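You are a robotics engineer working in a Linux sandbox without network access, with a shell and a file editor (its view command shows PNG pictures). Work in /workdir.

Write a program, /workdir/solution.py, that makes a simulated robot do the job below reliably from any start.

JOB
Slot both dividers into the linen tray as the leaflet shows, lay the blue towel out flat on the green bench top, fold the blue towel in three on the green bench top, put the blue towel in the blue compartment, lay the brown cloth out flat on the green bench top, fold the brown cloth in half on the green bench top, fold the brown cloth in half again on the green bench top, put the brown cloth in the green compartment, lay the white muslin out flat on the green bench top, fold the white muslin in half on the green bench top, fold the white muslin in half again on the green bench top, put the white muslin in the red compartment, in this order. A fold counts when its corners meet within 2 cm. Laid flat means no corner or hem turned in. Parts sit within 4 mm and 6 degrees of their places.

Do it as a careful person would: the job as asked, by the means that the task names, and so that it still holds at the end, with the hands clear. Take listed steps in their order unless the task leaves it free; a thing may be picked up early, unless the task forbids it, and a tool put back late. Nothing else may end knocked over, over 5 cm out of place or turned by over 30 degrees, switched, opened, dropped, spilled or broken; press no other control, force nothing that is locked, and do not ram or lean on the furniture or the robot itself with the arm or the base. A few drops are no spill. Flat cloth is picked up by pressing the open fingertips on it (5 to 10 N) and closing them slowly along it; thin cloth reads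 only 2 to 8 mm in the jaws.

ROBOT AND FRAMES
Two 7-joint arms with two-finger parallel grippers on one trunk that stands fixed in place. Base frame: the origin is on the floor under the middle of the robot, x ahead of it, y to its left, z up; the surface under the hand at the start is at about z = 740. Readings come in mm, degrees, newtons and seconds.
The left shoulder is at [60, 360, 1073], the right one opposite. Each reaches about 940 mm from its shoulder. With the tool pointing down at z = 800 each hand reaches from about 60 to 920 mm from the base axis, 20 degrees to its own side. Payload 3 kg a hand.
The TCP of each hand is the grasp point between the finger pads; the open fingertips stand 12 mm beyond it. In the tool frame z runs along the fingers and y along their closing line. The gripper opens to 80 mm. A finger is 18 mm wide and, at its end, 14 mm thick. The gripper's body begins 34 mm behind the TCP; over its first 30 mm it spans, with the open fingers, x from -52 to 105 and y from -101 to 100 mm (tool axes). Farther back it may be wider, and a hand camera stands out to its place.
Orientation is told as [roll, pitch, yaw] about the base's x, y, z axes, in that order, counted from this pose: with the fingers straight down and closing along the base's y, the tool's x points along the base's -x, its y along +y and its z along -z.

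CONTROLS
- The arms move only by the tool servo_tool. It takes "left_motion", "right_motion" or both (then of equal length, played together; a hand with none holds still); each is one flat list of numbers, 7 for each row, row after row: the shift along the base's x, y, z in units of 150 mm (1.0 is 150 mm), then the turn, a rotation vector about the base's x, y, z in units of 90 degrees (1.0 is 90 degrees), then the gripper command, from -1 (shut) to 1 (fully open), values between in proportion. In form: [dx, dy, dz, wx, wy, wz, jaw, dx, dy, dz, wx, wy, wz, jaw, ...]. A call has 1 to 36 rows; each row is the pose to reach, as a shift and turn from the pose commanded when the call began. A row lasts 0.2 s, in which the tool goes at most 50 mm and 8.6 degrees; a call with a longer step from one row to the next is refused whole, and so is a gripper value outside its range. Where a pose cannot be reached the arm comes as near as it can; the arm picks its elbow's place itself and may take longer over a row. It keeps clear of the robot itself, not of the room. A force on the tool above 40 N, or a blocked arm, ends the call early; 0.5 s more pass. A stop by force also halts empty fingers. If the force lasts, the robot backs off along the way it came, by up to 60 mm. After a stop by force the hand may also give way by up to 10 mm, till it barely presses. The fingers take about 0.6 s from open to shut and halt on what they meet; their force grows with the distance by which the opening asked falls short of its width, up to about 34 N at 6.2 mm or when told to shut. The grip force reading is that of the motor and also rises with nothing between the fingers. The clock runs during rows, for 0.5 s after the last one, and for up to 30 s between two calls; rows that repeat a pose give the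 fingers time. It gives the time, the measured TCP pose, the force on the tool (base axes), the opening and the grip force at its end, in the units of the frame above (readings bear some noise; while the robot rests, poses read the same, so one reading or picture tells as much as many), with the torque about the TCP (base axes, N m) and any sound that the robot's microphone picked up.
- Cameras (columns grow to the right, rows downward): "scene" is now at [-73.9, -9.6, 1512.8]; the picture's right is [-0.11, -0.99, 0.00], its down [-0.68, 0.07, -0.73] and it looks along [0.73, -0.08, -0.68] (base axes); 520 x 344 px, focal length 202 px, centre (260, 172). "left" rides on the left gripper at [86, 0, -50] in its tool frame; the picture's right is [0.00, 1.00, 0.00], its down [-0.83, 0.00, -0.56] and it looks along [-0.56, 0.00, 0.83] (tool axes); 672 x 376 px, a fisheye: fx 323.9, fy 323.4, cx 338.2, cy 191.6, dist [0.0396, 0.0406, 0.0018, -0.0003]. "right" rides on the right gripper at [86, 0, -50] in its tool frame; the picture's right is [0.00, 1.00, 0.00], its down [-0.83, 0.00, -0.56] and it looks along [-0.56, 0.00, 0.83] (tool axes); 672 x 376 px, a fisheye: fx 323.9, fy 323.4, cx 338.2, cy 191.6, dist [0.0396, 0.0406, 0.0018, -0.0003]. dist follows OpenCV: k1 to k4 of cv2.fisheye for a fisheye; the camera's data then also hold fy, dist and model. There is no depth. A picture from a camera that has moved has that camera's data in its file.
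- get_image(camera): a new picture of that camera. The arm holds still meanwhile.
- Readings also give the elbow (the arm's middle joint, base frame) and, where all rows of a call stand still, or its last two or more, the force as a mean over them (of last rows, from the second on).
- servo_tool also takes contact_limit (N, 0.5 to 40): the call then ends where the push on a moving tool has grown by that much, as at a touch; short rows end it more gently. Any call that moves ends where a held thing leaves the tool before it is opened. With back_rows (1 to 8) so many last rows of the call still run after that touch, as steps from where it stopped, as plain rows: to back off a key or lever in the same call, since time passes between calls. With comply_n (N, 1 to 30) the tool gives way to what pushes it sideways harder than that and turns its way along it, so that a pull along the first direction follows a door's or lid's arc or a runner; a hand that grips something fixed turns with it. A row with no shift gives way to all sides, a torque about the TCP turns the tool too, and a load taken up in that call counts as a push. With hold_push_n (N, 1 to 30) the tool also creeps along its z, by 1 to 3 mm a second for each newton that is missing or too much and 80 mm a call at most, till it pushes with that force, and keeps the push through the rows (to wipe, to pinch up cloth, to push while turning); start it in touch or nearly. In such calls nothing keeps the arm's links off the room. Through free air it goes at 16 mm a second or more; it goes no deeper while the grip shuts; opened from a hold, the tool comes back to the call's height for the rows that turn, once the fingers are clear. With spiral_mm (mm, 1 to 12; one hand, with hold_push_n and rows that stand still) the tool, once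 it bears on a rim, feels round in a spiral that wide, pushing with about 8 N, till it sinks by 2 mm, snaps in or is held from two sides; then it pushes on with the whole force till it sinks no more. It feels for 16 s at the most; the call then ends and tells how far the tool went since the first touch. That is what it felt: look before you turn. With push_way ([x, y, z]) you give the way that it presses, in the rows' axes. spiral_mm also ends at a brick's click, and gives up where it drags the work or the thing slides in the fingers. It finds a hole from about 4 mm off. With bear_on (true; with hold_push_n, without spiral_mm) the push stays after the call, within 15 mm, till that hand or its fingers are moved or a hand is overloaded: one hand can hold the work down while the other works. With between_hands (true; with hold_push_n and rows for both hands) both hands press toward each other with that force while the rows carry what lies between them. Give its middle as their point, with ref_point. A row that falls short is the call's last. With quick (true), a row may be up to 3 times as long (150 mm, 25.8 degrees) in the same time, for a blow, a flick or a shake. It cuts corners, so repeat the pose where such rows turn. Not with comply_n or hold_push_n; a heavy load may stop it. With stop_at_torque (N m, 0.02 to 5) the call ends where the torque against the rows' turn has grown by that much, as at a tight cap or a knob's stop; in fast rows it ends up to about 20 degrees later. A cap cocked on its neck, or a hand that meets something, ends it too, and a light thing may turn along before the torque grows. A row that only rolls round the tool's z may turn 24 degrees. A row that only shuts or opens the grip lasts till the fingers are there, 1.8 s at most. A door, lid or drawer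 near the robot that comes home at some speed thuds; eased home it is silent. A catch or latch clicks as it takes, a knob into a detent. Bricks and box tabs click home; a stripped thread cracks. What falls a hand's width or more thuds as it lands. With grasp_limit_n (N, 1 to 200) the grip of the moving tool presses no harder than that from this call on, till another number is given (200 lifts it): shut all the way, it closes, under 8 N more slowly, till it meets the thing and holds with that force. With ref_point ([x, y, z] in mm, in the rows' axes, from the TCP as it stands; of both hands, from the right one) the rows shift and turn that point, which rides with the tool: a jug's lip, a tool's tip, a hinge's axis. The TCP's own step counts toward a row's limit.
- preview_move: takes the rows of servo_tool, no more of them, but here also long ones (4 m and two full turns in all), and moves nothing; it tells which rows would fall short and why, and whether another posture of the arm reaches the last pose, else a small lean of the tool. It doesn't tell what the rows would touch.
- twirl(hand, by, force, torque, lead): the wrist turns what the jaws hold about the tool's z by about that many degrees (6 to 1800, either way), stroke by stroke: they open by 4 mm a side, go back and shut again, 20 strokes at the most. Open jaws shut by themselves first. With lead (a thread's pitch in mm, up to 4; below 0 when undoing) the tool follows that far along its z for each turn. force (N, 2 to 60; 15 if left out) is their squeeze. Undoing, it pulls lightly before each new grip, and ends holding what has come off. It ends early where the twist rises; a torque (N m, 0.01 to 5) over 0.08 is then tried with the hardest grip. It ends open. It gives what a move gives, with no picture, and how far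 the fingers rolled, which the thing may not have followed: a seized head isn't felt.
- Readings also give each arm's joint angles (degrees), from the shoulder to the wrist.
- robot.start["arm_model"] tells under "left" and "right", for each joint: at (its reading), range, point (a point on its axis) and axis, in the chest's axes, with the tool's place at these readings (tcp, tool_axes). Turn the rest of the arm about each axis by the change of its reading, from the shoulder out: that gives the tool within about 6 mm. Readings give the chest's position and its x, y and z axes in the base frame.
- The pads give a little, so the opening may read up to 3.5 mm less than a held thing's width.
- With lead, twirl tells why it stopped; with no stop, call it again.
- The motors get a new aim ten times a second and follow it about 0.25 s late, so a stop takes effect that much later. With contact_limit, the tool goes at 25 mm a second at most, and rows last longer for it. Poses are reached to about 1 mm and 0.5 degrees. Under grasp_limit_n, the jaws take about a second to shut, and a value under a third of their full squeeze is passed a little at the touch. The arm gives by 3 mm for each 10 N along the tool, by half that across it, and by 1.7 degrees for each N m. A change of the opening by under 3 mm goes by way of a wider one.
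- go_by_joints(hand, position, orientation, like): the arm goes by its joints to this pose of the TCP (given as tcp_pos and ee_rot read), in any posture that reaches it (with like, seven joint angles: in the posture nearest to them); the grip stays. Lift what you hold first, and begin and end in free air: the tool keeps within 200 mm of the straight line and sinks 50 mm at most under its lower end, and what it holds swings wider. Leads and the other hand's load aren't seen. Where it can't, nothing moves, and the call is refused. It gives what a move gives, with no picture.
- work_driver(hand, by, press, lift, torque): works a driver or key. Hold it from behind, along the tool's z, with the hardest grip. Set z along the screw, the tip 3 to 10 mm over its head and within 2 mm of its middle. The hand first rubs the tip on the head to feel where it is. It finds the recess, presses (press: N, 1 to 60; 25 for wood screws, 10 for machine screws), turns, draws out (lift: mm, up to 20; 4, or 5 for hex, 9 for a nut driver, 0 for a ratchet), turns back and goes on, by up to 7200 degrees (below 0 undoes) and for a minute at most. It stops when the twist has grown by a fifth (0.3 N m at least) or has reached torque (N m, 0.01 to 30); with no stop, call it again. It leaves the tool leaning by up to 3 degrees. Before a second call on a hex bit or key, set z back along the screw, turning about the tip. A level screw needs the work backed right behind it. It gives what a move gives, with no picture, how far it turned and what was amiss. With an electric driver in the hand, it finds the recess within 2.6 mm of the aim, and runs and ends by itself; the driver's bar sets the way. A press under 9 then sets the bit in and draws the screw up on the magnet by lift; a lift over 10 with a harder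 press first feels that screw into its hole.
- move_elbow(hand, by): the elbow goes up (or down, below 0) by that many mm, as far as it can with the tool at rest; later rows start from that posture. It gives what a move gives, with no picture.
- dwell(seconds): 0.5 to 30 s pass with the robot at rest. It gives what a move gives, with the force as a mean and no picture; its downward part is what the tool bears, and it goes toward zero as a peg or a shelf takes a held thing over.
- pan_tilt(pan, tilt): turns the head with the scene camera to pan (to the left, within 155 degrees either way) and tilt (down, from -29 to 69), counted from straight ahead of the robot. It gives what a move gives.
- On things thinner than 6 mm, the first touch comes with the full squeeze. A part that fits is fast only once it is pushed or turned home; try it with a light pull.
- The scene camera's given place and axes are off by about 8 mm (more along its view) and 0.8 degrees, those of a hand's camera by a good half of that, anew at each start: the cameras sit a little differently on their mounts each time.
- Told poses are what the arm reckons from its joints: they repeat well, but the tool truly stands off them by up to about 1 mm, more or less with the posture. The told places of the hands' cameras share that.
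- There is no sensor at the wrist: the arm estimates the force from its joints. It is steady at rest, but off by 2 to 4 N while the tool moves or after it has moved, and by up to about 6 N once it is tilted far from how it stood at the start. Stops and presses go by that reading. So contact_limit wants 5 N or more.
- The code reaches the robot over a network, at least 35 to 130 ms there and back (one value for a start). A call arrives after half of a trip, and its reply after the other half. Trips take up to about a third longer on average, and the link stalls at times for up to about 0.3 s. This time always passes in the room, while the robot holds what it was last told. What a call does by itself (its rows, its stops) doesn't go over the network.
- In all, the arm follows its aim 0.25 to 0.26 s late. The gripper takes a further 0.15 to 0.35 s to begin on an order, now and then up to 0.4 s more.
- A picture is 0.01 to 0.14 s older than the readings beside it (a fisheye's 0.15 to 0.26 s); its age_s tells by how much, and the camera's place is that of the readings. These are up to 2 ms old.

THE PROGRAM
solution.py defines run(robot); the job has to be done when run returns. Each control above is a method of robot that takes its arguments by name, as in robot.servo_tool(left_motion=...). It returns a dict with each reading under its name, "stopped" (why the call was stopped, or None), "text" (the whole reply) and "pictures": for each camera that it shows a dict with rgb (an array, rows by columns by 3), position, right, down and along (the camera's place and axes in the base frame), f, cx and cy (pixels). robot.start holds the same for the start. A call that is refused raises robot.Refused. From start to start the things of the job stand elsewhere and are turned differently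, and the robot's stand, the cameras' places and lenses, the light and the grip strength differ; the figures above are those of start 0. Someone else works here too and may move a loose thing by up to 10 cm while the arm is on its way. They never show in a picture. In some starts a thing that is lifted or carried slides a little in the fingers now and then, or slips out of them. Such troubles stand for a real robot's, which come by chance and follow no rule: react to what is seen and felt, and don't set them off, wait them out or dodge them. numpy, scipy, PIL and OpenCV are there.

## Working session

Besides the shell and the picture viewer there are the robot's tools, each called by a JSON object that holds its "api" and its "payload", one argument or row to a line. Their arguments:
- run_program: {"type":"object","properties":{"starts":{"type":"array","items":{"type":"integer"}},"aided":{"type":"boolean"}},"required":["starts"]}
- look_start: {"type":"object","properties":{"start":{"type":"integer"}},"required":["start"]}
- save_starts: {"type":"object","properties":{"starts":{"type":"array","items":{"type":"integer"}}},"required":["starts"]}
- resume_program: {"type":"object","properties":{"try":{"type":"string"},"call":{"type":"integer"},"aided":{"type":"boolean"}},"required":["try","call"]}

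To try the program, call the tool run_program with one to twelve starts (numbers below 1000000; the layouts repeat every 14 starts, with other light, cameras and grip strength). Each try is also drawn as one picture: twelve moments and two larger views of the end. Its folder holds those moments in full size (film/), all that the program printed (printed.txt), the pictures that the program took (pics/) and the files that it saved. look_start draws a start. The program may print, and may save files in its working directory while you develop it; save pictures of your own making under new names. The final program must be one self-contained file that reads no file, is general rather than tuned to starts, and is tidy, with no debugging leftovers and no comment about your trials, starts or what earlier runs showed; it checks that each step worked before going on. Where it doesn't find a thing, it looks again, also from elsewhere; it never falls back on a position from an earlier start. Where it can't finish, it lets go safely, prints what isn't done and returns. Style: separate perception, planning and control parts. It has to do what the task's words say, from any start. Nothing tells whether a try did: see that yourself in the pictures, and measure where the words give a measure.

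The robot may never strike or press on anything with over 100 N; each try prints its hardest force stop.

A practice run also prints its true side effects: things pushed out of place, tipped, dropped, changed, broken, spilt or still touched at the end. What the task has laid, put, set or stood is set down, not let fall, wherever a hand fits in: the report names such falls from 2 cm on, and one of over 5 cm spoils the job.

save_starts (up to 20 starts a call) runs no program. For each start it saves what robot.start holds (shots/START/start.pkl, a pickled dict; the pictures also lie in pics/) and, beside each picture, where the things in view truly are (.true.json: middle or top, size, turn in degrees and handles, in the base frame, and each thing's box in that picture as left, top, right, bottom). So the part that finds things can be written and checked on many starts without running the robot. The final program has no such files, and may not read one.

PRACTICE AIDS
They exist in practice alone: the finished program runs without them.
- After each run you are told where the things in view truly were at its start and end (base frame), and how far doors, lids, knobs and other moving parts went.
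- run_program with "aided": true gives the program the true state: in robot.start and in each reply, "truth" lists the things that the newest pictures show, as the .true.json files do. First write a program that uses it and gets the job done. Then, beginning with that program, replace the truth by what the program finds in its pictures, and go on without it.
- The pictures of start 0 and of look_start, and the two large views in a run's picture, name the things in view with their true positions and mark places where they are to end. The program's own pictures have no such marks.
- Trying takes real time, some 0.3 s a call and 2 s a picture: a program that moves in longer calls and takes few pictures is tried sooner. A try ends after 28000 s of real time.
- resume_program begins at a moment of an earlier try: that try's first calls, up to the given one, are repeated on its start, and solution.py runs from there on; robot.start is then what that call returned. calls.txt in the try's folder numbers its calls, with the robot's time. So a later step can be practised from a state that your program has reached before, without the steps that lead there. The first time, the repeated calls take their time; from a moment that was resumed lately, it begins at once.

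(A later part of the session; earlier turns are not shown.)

```bash
cd /workdir; cat dev/p3a_pose.py dev/p3d_fallen.py; for k in 3 4 8; do echo == $k; grep -E "entered|sunk|SETBACK|rough|fine|fallen|^ *[0-9.]+ tray" runs/038_start$k/log.txt | cut -c1-220 | head -50; done
```

```text
# ----------------------------------------------------------------------------------------------
# Planning
# ----------------------------------------------------------------------------------------------

@dataclass(frozen=True, eq=False)
class Pose:
    """A hand's pose and opening.

    At yaw 0 the fingers close along y and the camera is on the robot's side of them. `lean` is
    the level direction in which the fingers point; its length is their angle from the vertical.
    """
    position: np.ndarray
    yaw: float = 0.0
    lean: tuple = (0.0, 0.0)
    opening: float = FULLY_OPEN

    @classmethod
    def from_vector(cls, v):
        return cls(np.array(v[:3]), float(v[3]), np.array(v[4:6]), float(v[6]))

    @classmethod
    def from_axes(cls, position, axes, near_yaw, opening):
        fingers = axes[:, 2]
        lean = unit(fingers[:2]) * np.degrees(np.arccos(np.clip(-fingers[2], -1, 1)))
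        upright = rotation([-lean[1], lean[0], 0.0]) @ axes
        yaw = near_yaw + wrap(bearing(-upright[:, 0]) - near_yaw)
        return cls(np.array(position, float), yaw, lean, opening)

    @property
    def vector(self):
        return np.concatenate([self.position, [self.yaw], self.lean, [self.opening]])

    @property
    def axes(self):
        return rotation([self.lean[1], -self.lean[0], 0]) @ rotation([0, 0, self.yaw]) @ FINGERS_DOWN

    @property
    def xy(self):
        return np.asarray(self.position[:2], float)

    def but(self, **changes):
        return replace(self, **changes)

    def toward(self, other, share):
        return Pose.from_vector(self.vector + share * (other.vector - self.vector))

    def at_z(self, z):
        return self.but(position=at_height(self.position, z))

    def shifted(self, xy=(0.0, 0.0), up=0.0):
        return self.but(position=self.position + np.append(xy, up))


def in_reach(hand, pose, margin=0.0):
    fingers = pose.axes[:, 2]
    to_shoulder = SHOULDER[hand] - pose.position + WRIST_BEHIND_TCP * fingers
    along = to_shoulder @ fingers
    across = np.linalg.norm(to_shoulder - along * fingers)
    return np.hypot(along, across - WRIST_ASIDE) <= WRIST_REACH - margin


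def leant_to_reach(hand, pose, direction=None, most=45.0, margin=0.0):
    """The pose with the least extra lean that brings it within reach, or None."""
    direction = unit(pose.xy - SHOULDER[hand][:2] if direction is None else direction)
    for angle in np.arange(0.0, most + 0.1, 2.5):
        leant = pose.but(lean=pose.lean + angle * direction)
        if in_reach(hand, leant, margin):
            return leant
    return None


def drawn_into_reach(hand, pose):
    """The pose, moved level toward the shoulder as far as need be."""
    step = 5.0 * unit(SHOULDER[hand][:2] - pose.xy)
    moved = (pose.shifted(i * step) for i in range(80))
    return next((p for p in moved if in_reach(hand, p, margin=3.0)), pose)


def yaw_range(hand, xy):
    """The least and the greatest yaw that the wrist allows at a place."""
    return np.sort(bearing(xy - SHOULDER[hand][:2]) + SIDE[hand] * np.array(WRIST_TURN))


def jaw_yaws(hand, xy, yaw):
    """The usable yaws that close the fingers along the same line as `yaw`."""
    low, high = yaw_range(hand, xy)
    return [float(y) for y in wrap(yaw, 180.0) + np.arange(-360, 361, 180) if low <= y <= high]


def jaw_yaw(hand, xy, yaw, liked):
    return min(jaw_yaws(hand, xy, yaw), key=lambda y: abs(y - liked))


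def underside(pose):
    """The corners of the gripper's body on the fingers' side."""
    return pose.position + np.array(GRIPPER_UNDERSIDE) @ pose.axes.T


def clearance(poses):
    """The least distance between the two hands."""
    left, right = (poses[hand].position + HAND_BALLS[:, :3] @ poses[hand].axes.T for hand in HANDS)
    radii = HAND_BALLS[:, 3]
    return (np.linalg.norm(left[:, None] - right, axis=2) - radii[:, None] - radii).min()


def kept_apart(poses, margin=45.0):
    """The two poses, moved away from each other as far as need be."""
    step = 6.0 * unit(poses["left"].xy - poses["right"].xy + [0.0, 1.0])
    for _ in range(40):
        if clearance(poses) >= margin:
            break
        poses = {hand: drawn_into_reach(hand, pose.shifted(SIDE[hand] * step))
                 for hand, pose in poses.items()}
    return poses


def together(steps):
    """A list of poses by hand, as paths by hand."""
    return {hand: [step[hand] for step in steps] for hand in steps[0]}


def route(starts, goals, height):
    """Steps for both hands that keep them apart, and no lower than `height` on the way."""
    def raised(poses):
        return {hand: drawn_into_reach(hand, pose.at_z(max(pose.position[2], height)))
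                for hand, pose in poses.items()}

    first, last = raised(starts), raised(goals)
    way = [{hand: first[hand].toward(last[hand], share).but(opening=goals[hand].opening)
            for hand in HANDS} for share in np.linspace(0, 1, 8)]
    if min(map(clearance, way)) < 45:
        way = [kept_apart(step) for step in way]
    else:
        way = [way[-1]]
    steps = [first] + way + [last, goals]
    return [step for before, step in zip([starts] + steps, steps)
            if any(dist(before[hand].vector, step[hand].vector) > 1 for hand in HANDS)] or [goals]


def camera_pose(place, yaw, tilt):
    """The pose that puts the hand's camera there, looking `tilt` ahead of straight down."""
    pose = Pose(np.zeros(3), yaw, (tilt - CAMERA_SQUINT) * heading(yaw))
    return pose.but(position=np.asarray(place, float) - pose.axes @ CAMERA_IN_TOOL)


def survey_poses(tray, bench):
    """Pairs of poses from which the cameras see the tray and the bench's edges from many sides."""
    left = [((100, -90), 1050, -75, 34), ((100, -270), 1050, 100, 34), ((60, -370), 1100, -50, 34),
            ((120, -170), 910, -90, 20), ((-120, -170), 910, -90, 20)]
    right = [((-55, 245), 1030, -80, 34), ((-15, -165), 1040, 90, 29), ((45, 55), 1060, 150, 34),
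             ((-95, 230), 920, 90, 20), ((-335, 230), 910, 90, 20)]
    return [{"left": camera_pose(at_height(bench.world(l[0]), l[1]), *l[2:]),
             "right": camera_pose(at_height(tray.world(r[0]), r[1]), *r[2:])}
            for l, r in zip(left, right)]


def pose_above(xy, height, divider):
    """The right hand's pose for looking straight down, the picture's width along a divider."""
    return camera_pose(at_height(xy, BENCH_Z + height), 90.0 + divider.turn, 5.0)


def pose_beside(tray):
    """The right hand's pose for looking into the tray from over the red compartment's corner."""
    return camera_pose(at_height(tray.world((-130, 160)), BENCH_Z + 330), tray.yaw - 30, 30.0)


def divider_grasp(divider, frame):
    """The right hand's pose for taking a standing divider, or None.

    Where the divider is far, the hand leans across it; the fingers then tip it to their faces.
    """
    yaw = jaw_yaw("right", frame.origin, frame.yaw, 180.0 - divider.turn)
    across = left_of(heading(yaw))
    across *= np.sign(across @ (frame.origin - SHOULDER["right"][:2]))
    grasps = []
    for offset in divider.holds:
        upright = Pose(at_height(frame.origin + offset * heading(yaw), BENCH_Z + 33), yaw, opening=42.0)
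        grasps.append(leant_to_reach("right", upright, across, most=32.5))
    return min(filter(None, grasps), key=lambda grasp: np.linalg.norm(grasp.lean), default=None)


def divider_place(divider, tray):
    return Frame(tray.world(divider.place), tray.yaw + divider.turn)


def moved_with(grasp, start, goal, up=0.0):
    """The pose in which a divider, taken by `grasp` where it stood at `start`, stands at `goal`."""
    yaw = jaw_yaw("right", goal.origin, goal.yaw, grasp.yaw)
    xy = goal.origin + (grasp.xy - start.origin) @ heading(grasp.yaw) * heading(yaw)
    return Pose(at_height(xy, grasp.position[2] + up), yaw, opening=0.0)


def insertion_path(divider, seat, tray):
    """From over the slots to where both ends of the divider are level between the walls.

    The divider is hardly shorter than the gap. So one end is dipped in first and kept against its
    wall till the other is in: the long divider's heavier end, the short one's at the long divider.
    Each end weaves a little on its way down, so that it drops into the slot if it meets a rib.
    """
    ahead = heading(seat.yaw) * np.sign(unit(tray.origin - seat.xy) @ heading(seat.yaw))
    to_first_end = (tray.world(divider.place) - seat.xy) @ ahead + divider.length / 2
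    rim = TRAY_RIM_Z - TRAY_FLOOR_Z + (4.0 if divider.turn else 1.0)

    def pose(along, up, tilt, weave=0.0, swing=0.0):
        across = weave + swing * to_first_end / divider.length
        return (seat.shifted(along * ahead + across * left_of(ahead), rim + up)
                .but(yaw=seat.yaw - np.degrees(swing / divider.length), lean=-tilt * ahead))

    first_end = [pose(-3.0, up, 3.2, weave=2.5 * (-1) ** k) for k, up in enumerate(np.arange(13.0, 1.0, -1.5))]
    second_end = [pose(5.0, -8.0 - 5.0 * share, 3.2 * (1 - share), swing=4.0 * (-1) ** k)
                  for k, share in enumerate(np.linspace(0.0, 1.0, 8))]
    return [pose(-3.0, 22.0, 3.2), *first_end, pose(4.5, -1.0, 3.2), *second_end, pose(3.0, -16.0, 0.0)]


# Standing a fallen divider up: how far it juts over the bench's edge, where, and the hand's pitch there
DIVIDER_OVERHANG, REGRASP_Y, REGRASP_PITCH = 16.0, -40.0, 72.0


def over_walls(frame, half_length, across, tray, divider):
    """How much of an area lies over the walls that the tray has before this divider is in.

    The area reaches that far along the frame's x, and spans these distances to both of its sides.
    """
    area = Grid(-half_length, half_length, *across, 3.0).xy
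    local = np.abs(tray.local(frame.world(np.array([area, -area]))))
    out, long_divider = local.max(axis=-1), (local[..., 1] < 7) & (divider is DIVIDERS[1])
    return np.mean((out < TRAY_HALF + 2) & ((out > TRAY_INNER_HALF - 2) | long_divider))


def lying_grasp(divider, frame, tray):
    """The right hand's pose for taking a lying divider by its long edges.

    None if the upright hand does not reach it, or a finger finds no room.
    """
    yaw = jaw_yaw("right", frame.origin, frame.yaw, 135.0)
    grasps = (Pose(at_height(frame.origin + offset * heading(yaw), BENCH_Z + FINGERTIP), yaw, opening=60.0)
              for offset in divider.holds)
    return next((grasp for grasp in grasps if in_reach("right", grasp, 2.0) and grasp.xy[0] > 545
                 and over_walls(Frame(grasp.xy, yaw), 14.0, (22.0, 52.0), tray, divider) == 0), None)


def freeing_path(divider, frame, tray):
    """The right hand's poses for sliding a lying divider the least way to where it can be taken; or None."""
    def slid(shift):
        return Frame(frame.origin + shift, frame.yaw)

    def jam(shift):
        return over_walls(slid(shift), divider.length / 2, (0.0, DIVIDER_HEIGHT / 2), tray, divider)

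    start = best_pinch(pinch_options("right", frame.origin, frame.yaw, 0.0, 90, BENCH_Z + 8), 135.0)
    shifts = (length * heading(way) for length in (20, 35, 55, 80, 110, 150, 200) for way in range(180, 540, 30))
    for shift in shifts if start else ():
        if (all(lying_grasp(divider, slid(share * shift), tray) for share in (0.75, 1.0))
                and max(jam(share * shift) for share in (0.25, 0.5, 0.75, 1.0)) <= 1.5 * jam(0 * shift)):
            return [start, start.shifted(shift)]
    return None


def overhanging_place(bench):
    """The frame in which a lying divider juts over the bench's edge."""
    x = edge_x(bench, REGRASP_Y) - DIVIDER_OVERHANG + DIVIDER_HEIGHT / 2
    return Frame(np.array([x, REGRASP_Y]), bench.yaw + 90.0)


def overhang_grasp(divider, frame):
    """The right hand's pose for taking such a divider by its faces, and the pose in which it would stand."""
    xy = frame.world([divider.holds[0], 0.0])
    grasp = hem_pose("right", at_height(xy - [DIVIDER_HEIGHT / 2 - 2.5, 0.0], BENCH_Z + 9), REGRASP_PITCH, opening=40.0)
    return grasp, Pose(at_height(xy, BENCH_Z + DIVIDER_HEIGHT - 3), frame.yaw, opening=0.0)
== 3
[ 22    23s w   47] rough Frame(origin=array([ 764. , -334.5]), yaw=np.float64(2.0))
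[ 26    27s w   54] fine Frame(origin=array([ 764.1, -332.7]), yaw=np.float64(2.8765128720230777)) {'centre': [763.0, -334.0, 761.0], 'yaw': -87.0, 'tilt': 0}
[ 32    47s w   78] entered [0.1 0.2 0.6]
[ 33    48s w   79] sunk [ 2.9  0.3 19.5]
[ 35    54s w   88] SETBACK the long divider did not find its slots
[ 42    65s w  101] rough Frame(origin=array([ 761.8, -334.4]), yaw=np.float64(2.0))
[ 46    69s w  107] fine Frame(origin=array([ 762.5, -332.9]), yaw=np.float64(2.711491198691358)) {'centre': [762.0, -333.0, 761.0], 'yaw': -87.0, 'tilt': 0}
[ 52    89s w  127] entered [ 0.5 -1.   1.4]
[ 53    91s w  129] sunk [ 3.1 -0.3  0.4]
[ 61   102s w  141] rough Frame(origin=array([ 890., -213.]), yaw=np.float64(-64.0))
[ 65   106s w  148] fine Frame(origin=array([ 890.9, -216.5]), yaw=np.float64(-63.22823618783912)) {'centre': [890.0, -216.0, 761.0], 'yaw': 27.0, 'tilt': 0}
[ 71   116s w  158] SETBACK test drop
[ 78   126s w  168] rough Frame(origin=array([ 828.5, -307.5]), yaw=np.float64(-56.0))
[ 82   130s w  174] fine None {'centre': [828.0, -308.0, 765.0], 'yaw': 109.0, 'tilt': 86}
[ 84   134s w  179] fallen True Frame(origin=array([ 817.8, -286.1]), yaw=np.float64(-48.0)) {'centre': [828.0, -308.0, 765.0], 'yaw': 109.0, 'tilt': 86}
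[110   177s w  217] rough Frame(origin=array([ 737., -335.]), yaw=np.float64(0.0))
[112   180s w  220] fine Frame(origin=array([ 741.3, -332.4]), yaw=np.float64(2.5106885249730597)) {'centre': [740.0, -334.0, 761.0], 'yaw': -88.0, 'tilt': 0}
[119   204s w  249] entered [ 0.2 -0.1 -0.2]
[120   206s w  252] sunk [ 1.  -2.6  0.2]
== 4
[ 22    23s w   57] rough Frame(origin=array([ 781.6, -346.2]), yaw=np.float64(-6.0))
[ 26    27s w   65] fine Frame(origin=array([ 781.7, -344.6]), yaw=np.float64(-5.689136200252924)) {'centre': [781.0, -344.0, 761.0], 'yaw': -96.0, 'tilt': 0}
[ 32    46s w   89] entered [-0.2  0.   0.5]
[ 33    47s w   90] sunk [ 2.6  0.  19.5]
[ 35    52s w   99] SETBACK the long divider did not find its slots
[ 42    61s w  113] rough Frame(origin=array([ 781. , -345.4]), yaw=np.float64(-6.0))
[ 46    65s w  120] fine Frame(origin=array([ 781.4, -345.2]), yaw=np.float64(-5.954257161464625)) {'centre': [781.0, -344.0, 761.0], 'yaw': -96.0, 'tilt': 0}
[ 52    84s w  142] entered [ 0.3 -0.2  0.1]
[ 53    86s w  145] sunk [ 2.9 -0.3  0. ]
[ 61    97s w  157] rough Frame(origin=array([ 909., -166.]), yaw=np.float64(-74.0))
[ 65   102s w  164] fine Frame(origin=array([ 908.9, -157.8]), yaw=np.float64(-73.85043741930107)) {'centre': [909.0, -158.0, 761.0], 'yaw': 16.0, 'tilt': 0}
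[ 71   113s w  174] SETBACK test drop
[ 78   122s w  185] fallen True None {'centre': [701.0, -483.0, 784.0], 'yaw': -1.0, 'tilt': 14}
[ 78   122s w  185] fallen False None {'centre': [701.0, -483.0, 784.0], 'yaw': -1.0, 'tilt': 14}
[ 78   122s w  185] rough None
[ 80   125s w  189] fallen True Frame(origin=array([812., -24.]), yaw=np.float64(-4.0)) {'centre': [701.0, -483.0, 784.0], 'yaw': -1.0, 'tilt': 14}
[ 80   125s w  189] rough Frame(origin=array([812., -24.]), yaw=np.float64(-4.0))
[ 84   130s w  196] fine None {'centre': [701.0, -483.0, 784.0], 'yaw': -1.0, 'tilt': 14}
[ 86   132s w  200] fallen True None {'centre': [701.0, -483.0, 784.0], 'yaw': -1.0, 'tilt': 14}
[ 86   132s w  200] fallen False None {'centre': [701.0, -483.0, 784.0], 'yaw': -1.0, 'tilt': 14}
[ 86   132s w  200] SETBACK the short divider is no longer where it was
[ 92   141s w  211] fallen True None {'centre': [701.0, -483.0, 784.0], 'yaw': -1.0, 'tilt': 14}
[ 92   141s w  211] fallen False None {'centre': [701.0, -483.0, 784.0], 'yaw': -1.0, 'tilt': 14}
[ 92   141s w  211] rough None
[ 94   144s w  215] fallen True Frame(origin=array([810.1, -20.4]), yaw=np.float64(-4.0)) {'centre': [701.0, -483.0, 784.0], 'yaw': -1.0, 'tilt': 14}
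[ 94   144s w  215] rough Frame(origin=array([810.1, -20.4]), yaw=np.float64(-4.0))
[ 98   149s w  222] fine None {'centre': [701.0, -483.0, 784.0], 'yaw': -1.0, 'tilt': 14}
[100   152s w  226] fallen True None {'centre': [701.0, -483.0, 784.0], 'yaw': -1.0, 'tilt': 14}
[100   152s w  226] fallen False None {'centre': [701.0, -483.0, 784.0], 'yaw': -1.0, 'tilt': 14}
[100   152s w  226] SETBACK the short divider is no longer where it was
[106   160s w  236] fallen True None {'centre': [701.0, -483.0, 784.0], 'yaw': -1.0, 'tilt': 14}
[106   160s w  236] fallen False None {'centre': [701.0, -483.0, 784.0], 'yaw': -1.0, 'tilt': 14}
[106   160s w  236] rough None
[108   163s w  240] fallen True Frame(origin=array([812., -24.]), yaw=np.float64(-4.0)) {'centre': [701.0, -483.0, 784.0], 'yaw': -1.0, 'tilt': 14}
[108   163s w  240] rough Frame(origin=array([812., -24.]), yaw=np.float64(-4.0))
[112   168s w  246] fine None {'centre': [701.0, -483.0, 784.0], 'yaw': -1.0, 'tilt': 14}
[114   171s w  250] fallen True None {'centre': [701.0, -483.0, 784.0], 'yaw': -1.0, 'tilt': 14}
[114   171s w  250] fallen False None {'centre': [701.0, -483.0, 784.0], 'yaw': -1.0, 'tilt': 14}
[114   171s w  250] SETBACK the short divider is no longer where it was
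[120   180s w  260] fallen True None {'centre': [701.0, -483.0, 784.0], 'yaw': -1.0, 'tilt': 14}
[120   180s w  260] fallen False None {'centre': [701.0, -483.0, 784.0], 'yaw': -1.0, 'tilt': 14}
[120   180s w  260] rough None
[122   183s w  264] fallen True None {'centre': [701.0, -483.0, 784.0], 'yaw': -1.0, 'tilt': 14}
[122   183s w  264] fallen False Frame(origin=array([ 700.6, -490.9]), yaw=np.float64(88.0)) {'centre': [701.0, -483.0, 784.0], 'yaw': -1.0, 'tilt': 14}
[122   183s w  264] rough Frame(origin=array([ 700.6, -490.9]), yaw=np.float64(88.0))
[126   187s w  270] fine None {'centre': [701.0, -483.0, 784.0], 'yaw': -1.0, 'tilt': 14}
[128   188s w  273] fallen True None {'centre': [701.0, -483.0, 784.0], 'yaw': -1.0, 'tilt': 14}
[128   188s w  273] fallen False Frame(origin=array([ 702.8, -485.5]), yaw=np.float64(-88.0)) {'centre': [701.0, -483.0, 784.0], 'yaw': -1.0, 'tilt': 14}
[139   207s w  293] rough Frame(origin=array([ 773.6, -346.5]), yaw=np.float64(-6.0))
[141   209s w  296] fine Frame(origin=array([ 777.3, -344.1]), yaw=np.float64(-5.295057975636154)) {'centre': [778.0, -344.0, 761.0], 'yaw': 85.0, 'tilt': 0}
== 8
[ 22    23s w   56] rough Frame(origin=array([ 762.5, -334.5]), yaw=np.float64(2.0))
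[ 26    27s w   64] fine Frame(origin=array([ 763.7, -334.5]), yaw=np.float64(1.770313894027446)) {'centre': [761.0, -332.0, 761.0], 'yaw': -88.0, 'tilt': 0}
[ 32    38s w   78] SETBACK test drop
[ 39    47s w   90] fallen True None {'centre': [758.0, -425.0, 784.0], 'yaw': -89.0, 'tilt': 6}
[ 39    47s w   90] fallen False Frame(origin=array([ 759.6, -427.6]), yaw=np.float64(-2.0)) {'centre': [758.0, -425.0, 784.0], 'yaw': -89.0, 'tilt': 6}
[ 39    47s w   90] rough Frame(origin=array([ 759.6, -427.6]), yaw=np.float64(-2.0))
[ 43    52s w   97] fine None {'centre': [758.0, -425.0, 784.0], 'yaw': -89.0, 'tilt': 6}
[ 45    53s w  100] fallen True None {'centre': [758.0, -425.0, 784.0], 'yaw': -89.0, 'tilt': 6}
[ 45    53s w  101] fallen False Frame(origin=array([ 759.7, -424.8]), yaw=np.float64(0.0)) {'centre': [758.0, -425.0, 784.0], 'yaw': -89.0, 'tilt': 6}
[ 56    72s w  124] rough Frame(origin=array([ 761. , -337.5]), yaw=np.float64(2.0))
[ 58    74s w  128] fine Frame(origin=array([ 763.1, -336.2]), yaw=np.float64(1.7987592790365106)) {'centre': [761.0, -334.0, 761.0], 'yaw': -88.0, 'tilt': 0}
[ 64    94s w  149] entered [ 0.1 -0.9  0.8]
[ 65    94s w  151] sunk [ 2.9 -0.9 19.8]
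[ 67   100s w  157] SETBACK the long divider did not find its slots
[ 74   109s w  167] rough Frame(origin=array([ 760., -335.]), yaw=np.float64(2.0))
[ 78   113s w  173] fine Frame(origin=array([ 762.6, -335.9]), yaw=np.float64(1.5660952291433052)) {'centre': [761.0, -334.0, 761.0], 'yaw': -88.0, 'tilt': 0}
[ 84   133s w  195] entered [-0.  -0.2  0.4]
[ 85   134s w  197] sunk [ 3.  -0.1 19.4]
[ 87   140s w  204] SETBACK the long divider did not find its slots
[ 94   149s w  216] rough Frame(origin=array([ 760.5, -335.3]), yaw=np.float64(2.0))
[ 98   153s w  222] fine Frame(origin=array([ 763.7, -335.8]), yaw=np.float64(1.815130919657176)) {'centre': [761.0, -334.0, 761.0], 'yaw': -88.0, 'tilt': 0}
[104   173s w  240] entered [-0.1 -0.6  0.6]
[105   174s w  241] sunk [ 2.9 -0.3 19.6]
[107   180s w  247] SETBACK the long divider did not find its slots
[114   189s w  257] rough Frame(origin=array([ 761. , -337.2]), yaw=np.float64(2.0))
[118   193s w  263] fine Frame(origin=array([ 762.1, -335.7]), yaw=np.float64(1.813556686111091)) {'centre': [761.0, -334.0, 761.0], 'yaw': -88.0, 'tilt': 0}
[124   213s w  282] entered [ 0.6 -0.  -0.3]
[125   215s w  284] sunk [3.3 0.6 0.1]
[133   227s w  297] rough Frame(origin=array([ 915.5, -174. ]), yaw=np.float64(-64.0))
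[137   231s w  303] fine Frame(origin=array([ 918.1, -176.3]), yaw=np.float64(-62.45047959625831)) {'centre': [917.0, -175.0, 761.0], 'yaw': 28.0, 'tilt': 0}
[143   253s w  323] entered [ 1.8 -2.9  5.9]
[144   254s w  324] sunk [ 2.6 -5.8 26.7]
[146   260s w  331] SETBACK the short divider did not find its slots
[154   272s w  343] rough Frame(origin=array([ 759.1, -337.9]), yaw=np.float64(0.0))
[158   275s w  351] fine Frame(origin=array([ 763.5, -335.1]), yaw=np.float64(1.8680094609708775)) {'centre': [762.0, -334.0, 761.0], 'yaw': 92.0, 'tilt': 0}
[165   300s w  385] entered [ 0.   0.  -0.9]
[166   301s w  389] sunk [ 0.1 -2.8 -0.4]
```

```bash
cd /workdir; cat dev/p4a_arms.py dev/p4b_handling.py; cat dev/p2b_tray.py
```

```text
# ----------------------------------------------------------------------------------------------
# Control
# ----------------------------------------------------------------------------------------------

# Paces, as the most mm and degrees in one row
FAST, BRISK, STEADY, GENTLE = (90.0, 16.0), (46.0, 8.0), (35.0, 8.0), (24.0, 8.0)
SLOW, CREEP, FEED = (12.0, 5.4), (3.0, 1.2), (1.4, 1.0)
ROWS_PER_CALL = 36


class Setback(Exception):
    """A try at a step went wrong; the step may be tried again."""


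class GiveUp(Exception):
    """A step cannot be done."""


class Arms:
    """Moves the hands, and keeps their poses and readings."""

    def __init__(self, robot):
        self.robot = robot
        self.pose = {hand: Pose(np.zeros(3), 70.0, opening=min(robot.start[f"{hand}_grip_width"],
                                                               FULLY_OPEN)) for hand in HANDS}
        self._read(robot.start, self.pose)

    def _read(self, reply, asked):
        self.readings = reply
        for hand, pose in {**self.pose, **asked}.items():
            turn = Rotation.from_euler("xyz", reply[f"{hand}_ee_rot"], degrees=True).as_matrix()
            self.pose[hand] = Pose.from_axes(reply[f"{hand}_tcp_pos"], turn @ FINGERS_DOWN,
                                             pose.yaw, pose.opening)

    @property
    def clock(self):
        return self.readings["t"]

    def width(self, hand):
        return self.readings[f"{hand}_grip_width"]

    def squeeze(self, hand):
        return self.readings[f"{hand}_finger_force"]

    def _rows(self, paths, pace, settle):
        """The paths cut into rows: an array of rows by hands by pose vectors."""
        last, rows = np.array([self.pose[hand].vector for hand in paths]), []
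        for poses in zip(*paths.values()):
            goal = np.array([pose.vector for pose in poses])
            last[:, 6] = goal[:, 6]
            change = goal - last
            shift = np.linalg.norm(change[:, :3], axis=1).max()
            turn = np.linalg.norm(change[:, 3:6], axis=1).max() * 1.02
            count = max(int(np.ceil(max(shift / pace[0], turn / pace[1]))), 1)
            rows += [last + change * (i + 1) / count for i in range(count)]
            last = goal
        return np.array(rows + [last] * settle)

    def _motion(self, hand, vectors):
        start, numbers = self.pose[hand], []
        for pose in map(Pose.from_vector, vectors):
            turn = Rotation.from_matrix(pose.axes @ start.axes.T).as_rotvec(degrees=True)
            numbers += [*(pose.position - start.position) / 150, *turn / 90,
                        np.clip(2 * pose.opening / FULLY_OPEN - 1, -1, 1)]
        return [float(n) for n in numbers]

    def follow(self, paths, pace=BRISK, settle=0, **options):
        """Lead hands through their lists of poses together. Gives why they stopped, or None."""
        rows = self._rows(paths, pace, settle)
        if pace is FAST:
            options["quick"] = True
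        while len(rows):
            turned = np.abs(rows[:, :, 3] - [self.pose[hand].yaw for hand in paths]).max(axis=1)
            count = min([ROWS_PER_CALL, len(rows), *np.flatnonzero(turned > 160)[:1] + 1])
            part, rows = rows[:count], rows[count:]
            motions = {f"{hand}_motion": self._motion(hand, part[:, i]) for i, hand in enumerate(paths)}
            try:
                reply = self.robot.servo_tool(**motions, **options)
            except self.robot.Refused as refusal:
                return f"a move was refused: {refusal}"
            self._read(reply, {hand: Pose.from_vector(part[-1, i]) for i, hand in enumerate(paths)})
            if reply["stopped"]:
                return reply["stopped"]
            if len(rows) and any(dist(self.pose[hand].vector[:6], part[-1, i, :6]) > 15
                                 for i, hand in enumerate(paths)):
                return "a hand fell short on its way"
        return None

    def go(self, paths, pace=BRISK, settle=0):
        """Like follow, for moves that should meet nothing and arrive."""
        stopped = self.follow(paths, pace, settle)
        if stopped:
            raise Setback(stopped)
        for hand, path in paths.items():
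            if dist(self.pose[hand].position, path[-1].position) > 12:
                raise Setback(f"the {hand} hand fell short")

    def can_follow(self, paths):
        rows = self._rows(paths, (400.0, 60.0), 0)[:ROWS_PER_CALL]
        motions = {f"{hand}_motion": self._motion(hand, rows[:, i]) for i, hand in enumerate(paths)}
        text = self.robot.preview_move(**motions)["text"]
        if "fall short" in text: log("preview", text[:200].replace("\n", " "))  # DEV
        return "fall short" not in text

    def set_openings(self, openings):
        """Work the fingers where the hands stand; `openings` gives each hand's successive widths."""
        return self.follow({hand: [self.pose[hand].but(opening=w) for w in widths]
                            for hand, widths in openings.items()})

    def shut(self, hands):
        """Shut the fingers hard. Where they stall, easing off a little frees them."""
        self.set_openings({hand: [0.0] for hand in hands})
        for _ in range(2):
            weak = [hand for hand in hands if self.squeeze(hand) < 19 and self.width(hand) > 0.5]
            if weak:
                self.set_openings({hand: [self.width(hand) + 1.5, 0.0] for hand in weak})

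    def travel(self, goals, height=BENCH_Z + 150):
        """Take empty hands to their goals, going no lower than `height` between them."""
        self.go(together(route(dict(self.pose), {**self.pose, **goals}, height)), FAST, settle=2)

    def let_go(self):
        """Open the hands where they are, raise them, and free an arm that is stuck."""
        low = {hand: pose for hand, pose in self.pose.items() if pose.position[2] < BENCH_Z + 140}
        self.follow({hand: [pose.shifted(up=3).but(opening=max(pose.opening, 40.0))] * 2
                     for hand, pose in self.pose.items()})
        if low:
            self.follow({hand: [self.pose[hand].at_z(BENCH_Z + 150)] for hand in low})
        for hand in filter(self.is_wound_up, HANDS):
            self.unwind(hand)

    def is_wound_up(self, hand):
        """Whether the arm's wrist is bent backward, or a joint stands at its stop."""
        angles = np.array(self.readings[f"{hand}_joint angles"])
        log("joints", hand, angles)  # DEV
        return angles[5] < 0 or np.abs(angles[:, None] - self.robot.start["arm_model"][hand]["range"]).min() < 4

    def unwind(self, hand):
        """Take an arm to its waiting pose by its joints, in a posture like the one it began in."""
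        pose = waiting_pose(hand).but(opening=self.pose[hand].opening)
        turn = Rotation.from_matrix(pose.axes @ FINGERS_DOWN.T).as_euler("xyz", degrees=True)
        with suppress(self.robot.Refused):
            self._read(self.robot.go_by_joints(hand=hand, position=pose.position.tolist(), orientation=turn.tolist(),
                                               like=list(self.robot.start[f"{hand}_joint angles"])), {hand: pose})

    def withdraw(self):
        """Let go, and take both hands clear of the bench."""
        self.let_go()
        goals = {hand: waiting_pose(hand) for hand in HANDS}
        self.follow(together(route(dict(self.pose), goals, BENCH_Z + 150)), FAST)


class Eyes:
    """Takes the hand cameras' pictures."""

    def __init__(self, robot, arms):
        self.robot, self.arms = robot, arms
        self.cameras = {hand: Camera() for hand in HANDS}

    def view(self, hand):
        picture = self.robot.get_image(camera=hand)["pictures"][hand]
        return View(picture, self.cameras[hand], self.arms.width(hand))

    def views_from(self, poses):
        self.arms.travel({hand: drawn_into_reach(hand, pose) for hand, pose in poses.items()})
        return {hand: self.view(hand) for hand in poses}


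class Handling:
    """The hands' moves on what lies flat."""

    def __init__(self, arms):
        self.arms = arms

    def hover(self, poses):
        """Bring hands over their poses, and any other hand out of the way."""
        self.arms.travel({hand: poses[hand].shifted(up=65) if hand in poses else waiting_pose(hand)
                          for hand in HANDS}, BENCH_Z + 130)

    def press(self, poses, force, clear=5.0):
        """From above, set the fingertips on the cloth."""
        arms = self.arms
        arms.follow({hand: [pose.shifted(up=clear)] for hand, pose in poses.items()}, GENTLE)
        arms.follow({hand: [arms.pose[hand]] for hand in poses}, settle=round(clear / 2), hold_push_n=force,
                    push_way=[0, 0, -1])

    def shove(self, paths, clear):
        """Slide a cloth under the fingertips."""
        arms, starts = self.arms, {hand: path[0] for hand, path in paths.items()}
        self.hover(starts)
        self.press(starts, 6.0, clear)
        arms.follow({hand: [pose.at_z(arms.pose[hand].position[2]) for pose in path[1:]]
                     for hand, path in paths.items()}, SLOW, settle=1, hold_push_n=6.0, push_way=[0, 0, -1])
        arms.go({hand: [drawn_into_reach(hand, arms.pose[hand].shifted(up=60))] for hand in paths})

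    def pinch(self, poses, middle, clear=6.0):
        """Pinch the cloth up; a hand that catches nothing tries again, nearer the cloth's middle."""
        arms, empty = self.arms, dict(poses)
        self.hover(poses)
        for _ in range(3):
            self.press(empty, 7.0, clear)
            arms.shut(list(empty))
            log("pinch", {h: (arms.width(h), arms.pose[h].position, round(g.yaw), round(np.linalg.norm(g.lean))) for h, g in empty.items()})  # DEV
            empty = {hand: pose.shifted(10 * unit(middle - pose.xy)).but(opening=min(pose.opening + 14, 76))
                     for hand, pose in empty.items() if arms.width(hand) < 0.8}
            if not empty:
                return
            arms.go({hand: [arms.pose[hand].shifted(up=25), pose.shifted(up=30)]
                     for hand, pose in empty.items()}, GENTLE, settle=2)
        raise Setback("the fingers did not catch it")

    def feel_down(self, hand, pose, clear):
        """From that high, sink slowly to a pose, or till the hand touches."""
        self.hover({hand: pose.shifted(up=clear)})
        self.arms.go({hand: [pose.shifted(up=clear)]}, GENTLE)
        self.arms.follow({hand: [pose.shifted(up=-2)]}, SLOW, contact_limit=6)

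    def slide(self, hand, start, end):
        """Slide a stiff thing of unknown height under the fingertips."""
        arms, pressing = self.arms, {"hold_push_n": 8.0, "push_way": [0, 0, -1]}
        self.feel_down(hand, start, 45.0)
        arms.follow({hand: [arms.pose[hand]]}, settle=4, **pressing)
        arms.follow({hand: [end.at_z(arms.pose[hand].position[2])]}, SLOW, settle=1, **pressing)
        arms.go({hand: [drawn_into_reach(hand, arms.pose[hand].shifted(up=60))]})

    def try_pinch(self, hand, pose, clear):
        """Pinch once, coming down slowly from that high. Gives whether the hand caught something."""
        arms = self.arms
        self.feel_down(hand, pose, clear)
        self.press({hand: arms.pose[hand]}, 7.0)
        arms.shut([hand])
        caught = arms.width(hand) > 0.8
        if not caught:
            self.release([hand], pose.opening)
        return caught

    def release(self, hands, opening, away=(0.0, 0.0)):
        """Open the fingers, clear of the bench, and raise them."""
        arms = self.arms
        lowest = {hand: BENCH_Z + fingertip_depth(arms.pose[hand]) + 4 for hand in hands}
        arms.follow({hand: [arms.pose[hand].at_z(max(arms.pose[hand].position[2], z)).but(opening=opening)]
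                     for hand, z in lowest.items()})
        arms.go({hand: [drawn_into_reach(hand, arms.pose[hand].shifted(away, up=up)) for up in (16, 70)]
                 for hand in hands}, GENTLE)

    def stretch(self, span, most):
        """Part the hands till the cloth between them is taut. Gives the gap to carry it at."""
        self.arms.follow(together([span.but(gap=most).poses()]), SLOW, contact_limit=6)
        return Span.of(self.arms.pose).gap - 6

    def smooth(self, corners, middle, clear):
        """Stroke out to a left and a right corner just above the cloth, and press on them."""
        arms = self.arms
        for strokes in smoothing_strokes(corners, middle):
            self.hover({hand: start for hand, (start, _) in strokes.items()})
            arms.go({hand: [start.shifted(up=clear)] for hand, (start, _) in strokes.items()}, GENTLE)
            self.press({hand: end for hand, (_, end) in strokes.items()}, 7.0, clear)
            arms.go({hand: [arms.pose[hand].shifted(up=60)] for hand in strokes})

    def clamp(self, paths, thinnest):
        """Take a hem at the bench's edge between the fingers. Gives whether all hands hold enough."""
        arms = self.arms
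        starts = {hand: start for hand, (start, _) in paths.items()}
        above = {hand: start.shifted((-12.0, 20.0 * SIDE[hand]), up=90) for hand, start in starts.items()}
        arms.travel({hand: above.get(hand, waiting_pose(hand)) for hand in HANDS})
        arms.go({hand: [start.shifted((-3.0, 0.0), up=14), start] for hand, start in starts.items()}, GENTLE, 1)
        arms.follow({hand: [start.but(opening=0.0)] for hand, start in starts.items()}, settle=1, grasp_limit_n=10)
        arms.follow({hand: [end] for hand, (_, end) in paths.items()}, FEED)
        arms.follow({hand: [arms.pose[hand]] for hand in paths}, grasp_limit_n=200)
        arms.shut(list(paths))
        peek(arms, paths, "clamp")  # DEV
        if all(thinnest < arms.width(hand) < 16 for hand in paths):
            return True
        self.leave_edge(list(paths))
        return False

    def leave_edge(self, hands):
        """Leave what juts over the bench's edge: open wide, and draw back before rising."""
        arms = self.arms
        arms.set_openings({hand: [FULLY_OPEN] for hand in hands})
        arms.go({hand: [arms.pose[hand].shifted((-55.0, 0.0), up=up) for up in (0, 110)] for hand in hands}, GENTLE)


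# The tray's frame: x runs from the red compartment to the green one, the blue one lies at -y.
PATCHES = {"red patch": (-PATCH_FAR, -PATCH_NEAR, PATCH_NEAR, PATCH_FAR),
           "green patch": (PATCH_NEAR, PATCH_FAR, PATCH_NEAR, PATCH_FAR),
           "blue patch": (-PATCH_FAR, PATCH_FAR, -PATCH_FAR, -PATCH_NEAR)}


def spot_tray(view):
    """The tray's rough frame from two neighbouring floor patches, or None."""
    grid = Grid(400, 1200, -1000, 700, 4.0)
    points = grid.points(TRAY_FLOOR_Z)
    middles = {}
    for name, (x0, x1, y0, y1) in PATCHES.items():
        least = 0.4 * (x1 - x0) * (y1 - y0) / grid.step ** 2
        parts = blobs(opened(view.coloured(points, name, 0.2), 3), least)
        middles[name] = [grid.xy[part].mean(axis=0) for part in parts]
    for other, direction in (("green patch", 0.0), ("blue patch", -63.4)):
        apart = COMPARTMENT_MIDDLE * (2.0 if other == "green patch" else np.sqrt(5.0))
        for red, middle in itertools.product(middles["red patch"], middles[other]):
            if abs(dist(red, middle) - apart) < 30:
                turned = Frame(red, bearing(middle - red) - direction)
                return Frame(turned.world([COMPARTMENT_MIDDLE, -COMPARTMENT_MIDDLE]), turned.yaw)
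    return None


def match_tray(view, tray, search):
    """Match the edges of the floor patches: first those that run along x, then those along y."""
    eye = tray.local(view.position)
    wall_share = (TRAY_RIM_Z - TRAY_FLOOR_Z) / (view.position[2] - TRAY_FLOOR_Z)
    matches = []
    for axis, (name, box) in itertools.product((0, 1), PATCHES.items()):
        local, normals = along_edges(box_edges(*box)[axis::2], 9.0)
        beyond = local + 2.0 * normals
        clear = np.abs(beyond + wall_share * (eye - beyond)).max(axis=1) < TRAY_INNER_HALF
        matches.append(EdgeMatch(view, tray, TRAY_FLOOR_Z, local[clear], normals[clear],
                                 name, "wood", search))
    return matches


def floor_in_sight(view, points, tray):
    """For each floor patch and for the bench round the tray, behind which points no wall hides it."""
    ends = tray.local(np.array([view.slid_to(points, z) for z in (BENCH_Z, TRAY_FLOOR_Z + DIVIDER_HEIGHT)]))
    floors = {name: np.all((ends > (x0, y0)) & (ends < (x1, y1)), axis=(0, -1))
              for name, (x0, x1, y0, y1) in PATCHES.items()}
    floors["bench"] = np.all(np.abs(ends) > TRAY_HALF + 4, axis=0).any(axis=-1)
    shown = view.sample(points)[1]
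    return {name: floor & shown for name, floor in floors.items()}


def on_green_top(bench, xy):
    ahead, left = np.moveaxis(bench.local(xy), -1, 0)
    return (ahead > 4) & (left < -4) & (left > 4 - BENCH_WIDTH)


def spot_bench(view):
    """The frame at the near left corner of the green top, x pointing away; or None."""
    grid = Grid(350, 950, -500, 900, 3.0)
    parts = blobs(opened(view.coloured(grid.points(BENCH_Z), "bench", 0.085), 3), 4000)
    if not parts:
        return None
    green = grid.xy[parts[0]]

    def corner(yaw):
        turned = Frame(np.zeros(2), yaw)
        local = turned.local(green)
        near, left = np.percentile(local[:, 0], 0.2), np.percentile(local[:, 1], 99.9)
        return np.sum(local[:, 0] < near + 15), Frame(turned.world([near, left]), yaw)

    return max(map(corner, np.arange(-20, 20.1, 0.5)), key=lambda c: c[0])[1]


def match_bench(view, bench, search):
    local, normals = along_edges([((0, 0), (0, -1100)), ((550, 0), (0, 0))], 12.0)
    near = np.linalg.norm(bench.world(local) - view.position[:2], axis=1) < 550
    return [EdgeMatch(view, bench, BENCH_Z, local[near], normals[near], "bench", "wood", search)]


def calibrate(views, cameras, tray, bench):
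    """Fit the cameras' mounts, the tray and the bench to the edges in many views.

    The mounts are written into `cameras`. Also gives the median error in pixels.
    """
    mount_spread = np.tile(Camera.MOUNT_SPREAD, len(cameras))

    def unpack(p):
        for camera, mount in zip(cameras, np.split(p[6:], len(cameras))):
            camera.mount = mount
        return Frame(p[0:2], p[2]), Frame(p[3:5], p[5])

    def errors(p):
        tray, bench = unpack(p)
        return np.concatenate([m.errors(tray) for m in on_tray]
                              + [m.errors(bench) for m in on_bench] + [0.3 * p[6:] / mount_spread])

    p = np.concatenate([tray.origin, [tray.yaw], bench.origin, [bench.yaw]]
                       + [camera.mount for camera in cameras])
    for search in (20.0, 8.0, 3.0):
        tray, bench = unpack(p)
        on_tray = [m for view in views for m in match_tray(view, tray, search)]
        on_bench = [m for view in views for m in match_bench(view, bench, search)]
        p = robust_fit(errors, p, search / 8)
    return (*unpack(p), float(np.median(np.abs(errors(p)))))


def fit_frame(frame, match):
    """Refine a frame by the edges that `match(frame, search)` finds.

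    Also gives, for each match, how many of its points agree.
    """
    for search in (14.0, 14.0, 6.0, 2.5):
        matches, start = match(frame, search), np.append(frame.origin, frame.yaw)

        def errors(p):
            return np.concatenate([m.errors(Frame(p[:2], p[2])) for m in matches]
                                  + [0.2 * (p - start)])

        p = robust_fit(errors, start, search / 6)
        frame = Frame(p[:2], p[2])
    return frame, np.array([np.sum(np.abs(m.errors(frame)) < 1.2) for m in matches])


def find_tray(view, last_seen):
    """The tray's exact frame; None unless its edges agree in both directions."""
    def support(fit):
        return fit[1].reshape(2, -1).sum(axis=1).min()

    starts = filter(None, (last_seen, spot_tray(view)))
    best = max((fit_frame(start, partial(match_tray, view)) for start in starts), key=support)
    log("support", support(best))  # DEV
    return best[0] if support(best) >= 20 else None


def best_match(grid, raster, length, pattern, least):
    """The frame in which a pattern fits a raster best, or None if it scores less than `least`.

    `pattern(beyond, across)` gives (weight, area) pairs, from how far points lie beyond the ends
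    of a bar of this length, and how far to its side.
    """
    offsets, best = Grid.around((0, 0), 3 * (length // 6 + 14) + 1.5, 3.0).xy + 1.5, (least, None)
    for yaw in np.arange(-90, 90, 2.0):
        along, across = np.abs(np.moveaxis(Frame(np.zeros(2), yaw).local(offsets), -1, 0))
        kernel = sum(weight * area / area.sum() for weight, area in pattern(along - length / 2, across))
        score = cv2.filter2D(raster.astype(np.float32), -1, kernel, borderType=cv2.BORDER_CONSTANT)
        if score.max() > best[0]:
            best = score.max(), Frame(grid.xy[score > score.max() - 0.025].mean(axis=0), yaw)
    log("match", best)  # DEV
    return best[1]


def spot_divider(view, divider, tray, bench):
    """The rough frame of a divider that stands on the bench, x along it; or None."""
    def pattern(beyond, across):
        return ((1, (beyond < 0) & (across < 3.5)), (-1, (beyond < 0) & (np.abs(across - 27) < 4)),
                (-1, (np.abs(beyond - 26) < 10) & (across < 5)))

    grid = Grid(500, BACK_LIMIT + 45, -900, 600, 3.0)
    points = grid.points(BENCH_Z + DIVIDER_HEIGHT / 2)
    wood = view.coloured(points, "wood", 0.25) & on_green_top(bench, view.slid_to(points, BENCH_Z))
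    for z in (BENCH_Z, TRAY_RIM_Z):
        wood &= np.abs(tray.local(view.slid_to(points, z))).max(axis=-1) > TRAY_HALF + 4
    return best_match(grid, wood, divider.length, pattern, 0.7)


def spot_fallen_divider(view, divider, tray, bench, lying):
    """The frame of a divider that lies on its side anywhere, or is upright in the tray; or None.

    It shows as a bar of wood with none round it. What is of wood anyway is left out.
    """
    def pattern(beyond, across):
        outside = np.maximum(beyond, across - width / 2)
        return ((1, outside < 0), (-1, (outside > margin) & (outside < margin + 10)))

    if lying:
        grid, height, width, margin = Grid(440, 1040, -900, 600, 3.0), 12.0, DIVIDER_HEIGHT, 3.0
    else:
        grid, height, width, margin = Grid.around(tray.origin, TRAY_HALF + 130, 3.0), 45.0, DIVIDER_THICKNESS, 18.0
    points = grid.points(BENCH_Z + height)
    floors = floor_in_sight(view, points, tray)
    floors["bench"] &= on_green_top(bench, view.slid_to(points, BENCH_Z)) & (grid.xy[..., 0] < BACK_LIMIT + 30)
    wood = np.any(list(floors.values()), axis=0) & view.coloured(points, "wood", 0.25)
    return best_match(grid, wood, divider.length, pattern, 0.63 if lying else 0.55)


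def match_divider(view, divider, frame, search):
    """Match the sides of a standing divider: of each the lower edge if it is in sight."""
    eye, matches = frame.local(view.position), []
    for side in (-1, 1):
        ends = side * np.array([(1, 1), (-1, 1)]) * (divider.length / 2, DIVIDER_THICKNESS / 2)
        local, normals = along_edges([ends], 6.0)
        plain = np.abs(local[:, 0]) > 16
        z = BENCH_Z if (eye - local[0]) @ normals[0] > 0 else BENCH_Z + DIVIDER_HEIGHT
        matches.append(EdgeMatch(view, frame, z, local[plain], normals[plain], "wood", "bench", search))
    return matches


def slid_to_ends(view, divider, frame):
    """The frame, slid along a standing divider till its ends show best; None if neither shows."""
    step, half = 0.5, divider.length / 2
    along = np.arange(-half - 45, half + 45.1, step)
    top = frame.world(np.stack(np.meshgrid(along, (-2.0, 0.0, 2.0)), axis=-1))
    rgb, shown = view.sample(at_height(top, BENCH_Z + DIVIDER_HEIGHT))
    wood = np.array(TINT["wood"])
    share = (np.clip(2.5 * (view.tint(rgb) @ wood) / (wood @ wood) - 0.45, 0.0, 1.0) * shown).mean(axis=0)

    def contrast(shift):
        beyond = np.abs(along - shift) - half
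        return share[(beyond < 0) & (beyond > -14)].mean() - 0.7 * share[(beyond > 0) & (beyond < 7)].mean()

    shift = max(np.arange(-36, 36.1, step), key=contrast)
    return Frame(frame.world([shift, 0.0]), frame.yaw) if contrast(shift) > 0.5 else None


def find_divider(view, divider, tray, bench):
    """The exact frame of a standing divider, from a view from above it; or None."""
    rough = spot_divider(view, divider, tray, bench)
    if rough is None:
        return None
    frame, agreeing = fit_frame(rough, partial(match_divider, view, divider))
    log("agreeing", agreeing)  # DEV
    return slid_to_ends(view, divider, frame) if agreeing.sum() >= divider.length / 6 else None


def hides_floor(view, divider, tray, beyond):
    """For both halves of a divider's place, how much of the floor patch behind it is hidden.

    It is looked at from the red compartment's side, past a line that far beyond the top's middle.
    """
    frame = Frame(tray.world(divider.place), tray.yaw + divider.turn)
    along = np.outer((-1, 1), np.linspace(0.15, 0.33, 12) * divider.length)
    local = np.stack([along, np.full_like(along, -beyond)], axis=-1)
    rgb, shown = view.sample(at_height(frame.world(local), TRAY_FLOOR_Z + DIVIDER_HEIGHT))
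    return 1 - np.mean(shown & (view.mismatch(rgb, "green patch" if divider.turn else "blue patch") < 0.25), axis=1)


def stands_over_slots(view, divider, tray):
    return hides_floor(view, divider, tray, 0.0).min() > 0.7


def sits_in_slots(view, divider, tray):
    """Whether the divider stands in its place, and no higher than it should."""
    return stands_over_slots(view, divider, tray) and hides_floor(view, divider, tray, DIVIDER_THICKNESS + 1).max() < 0.5
```

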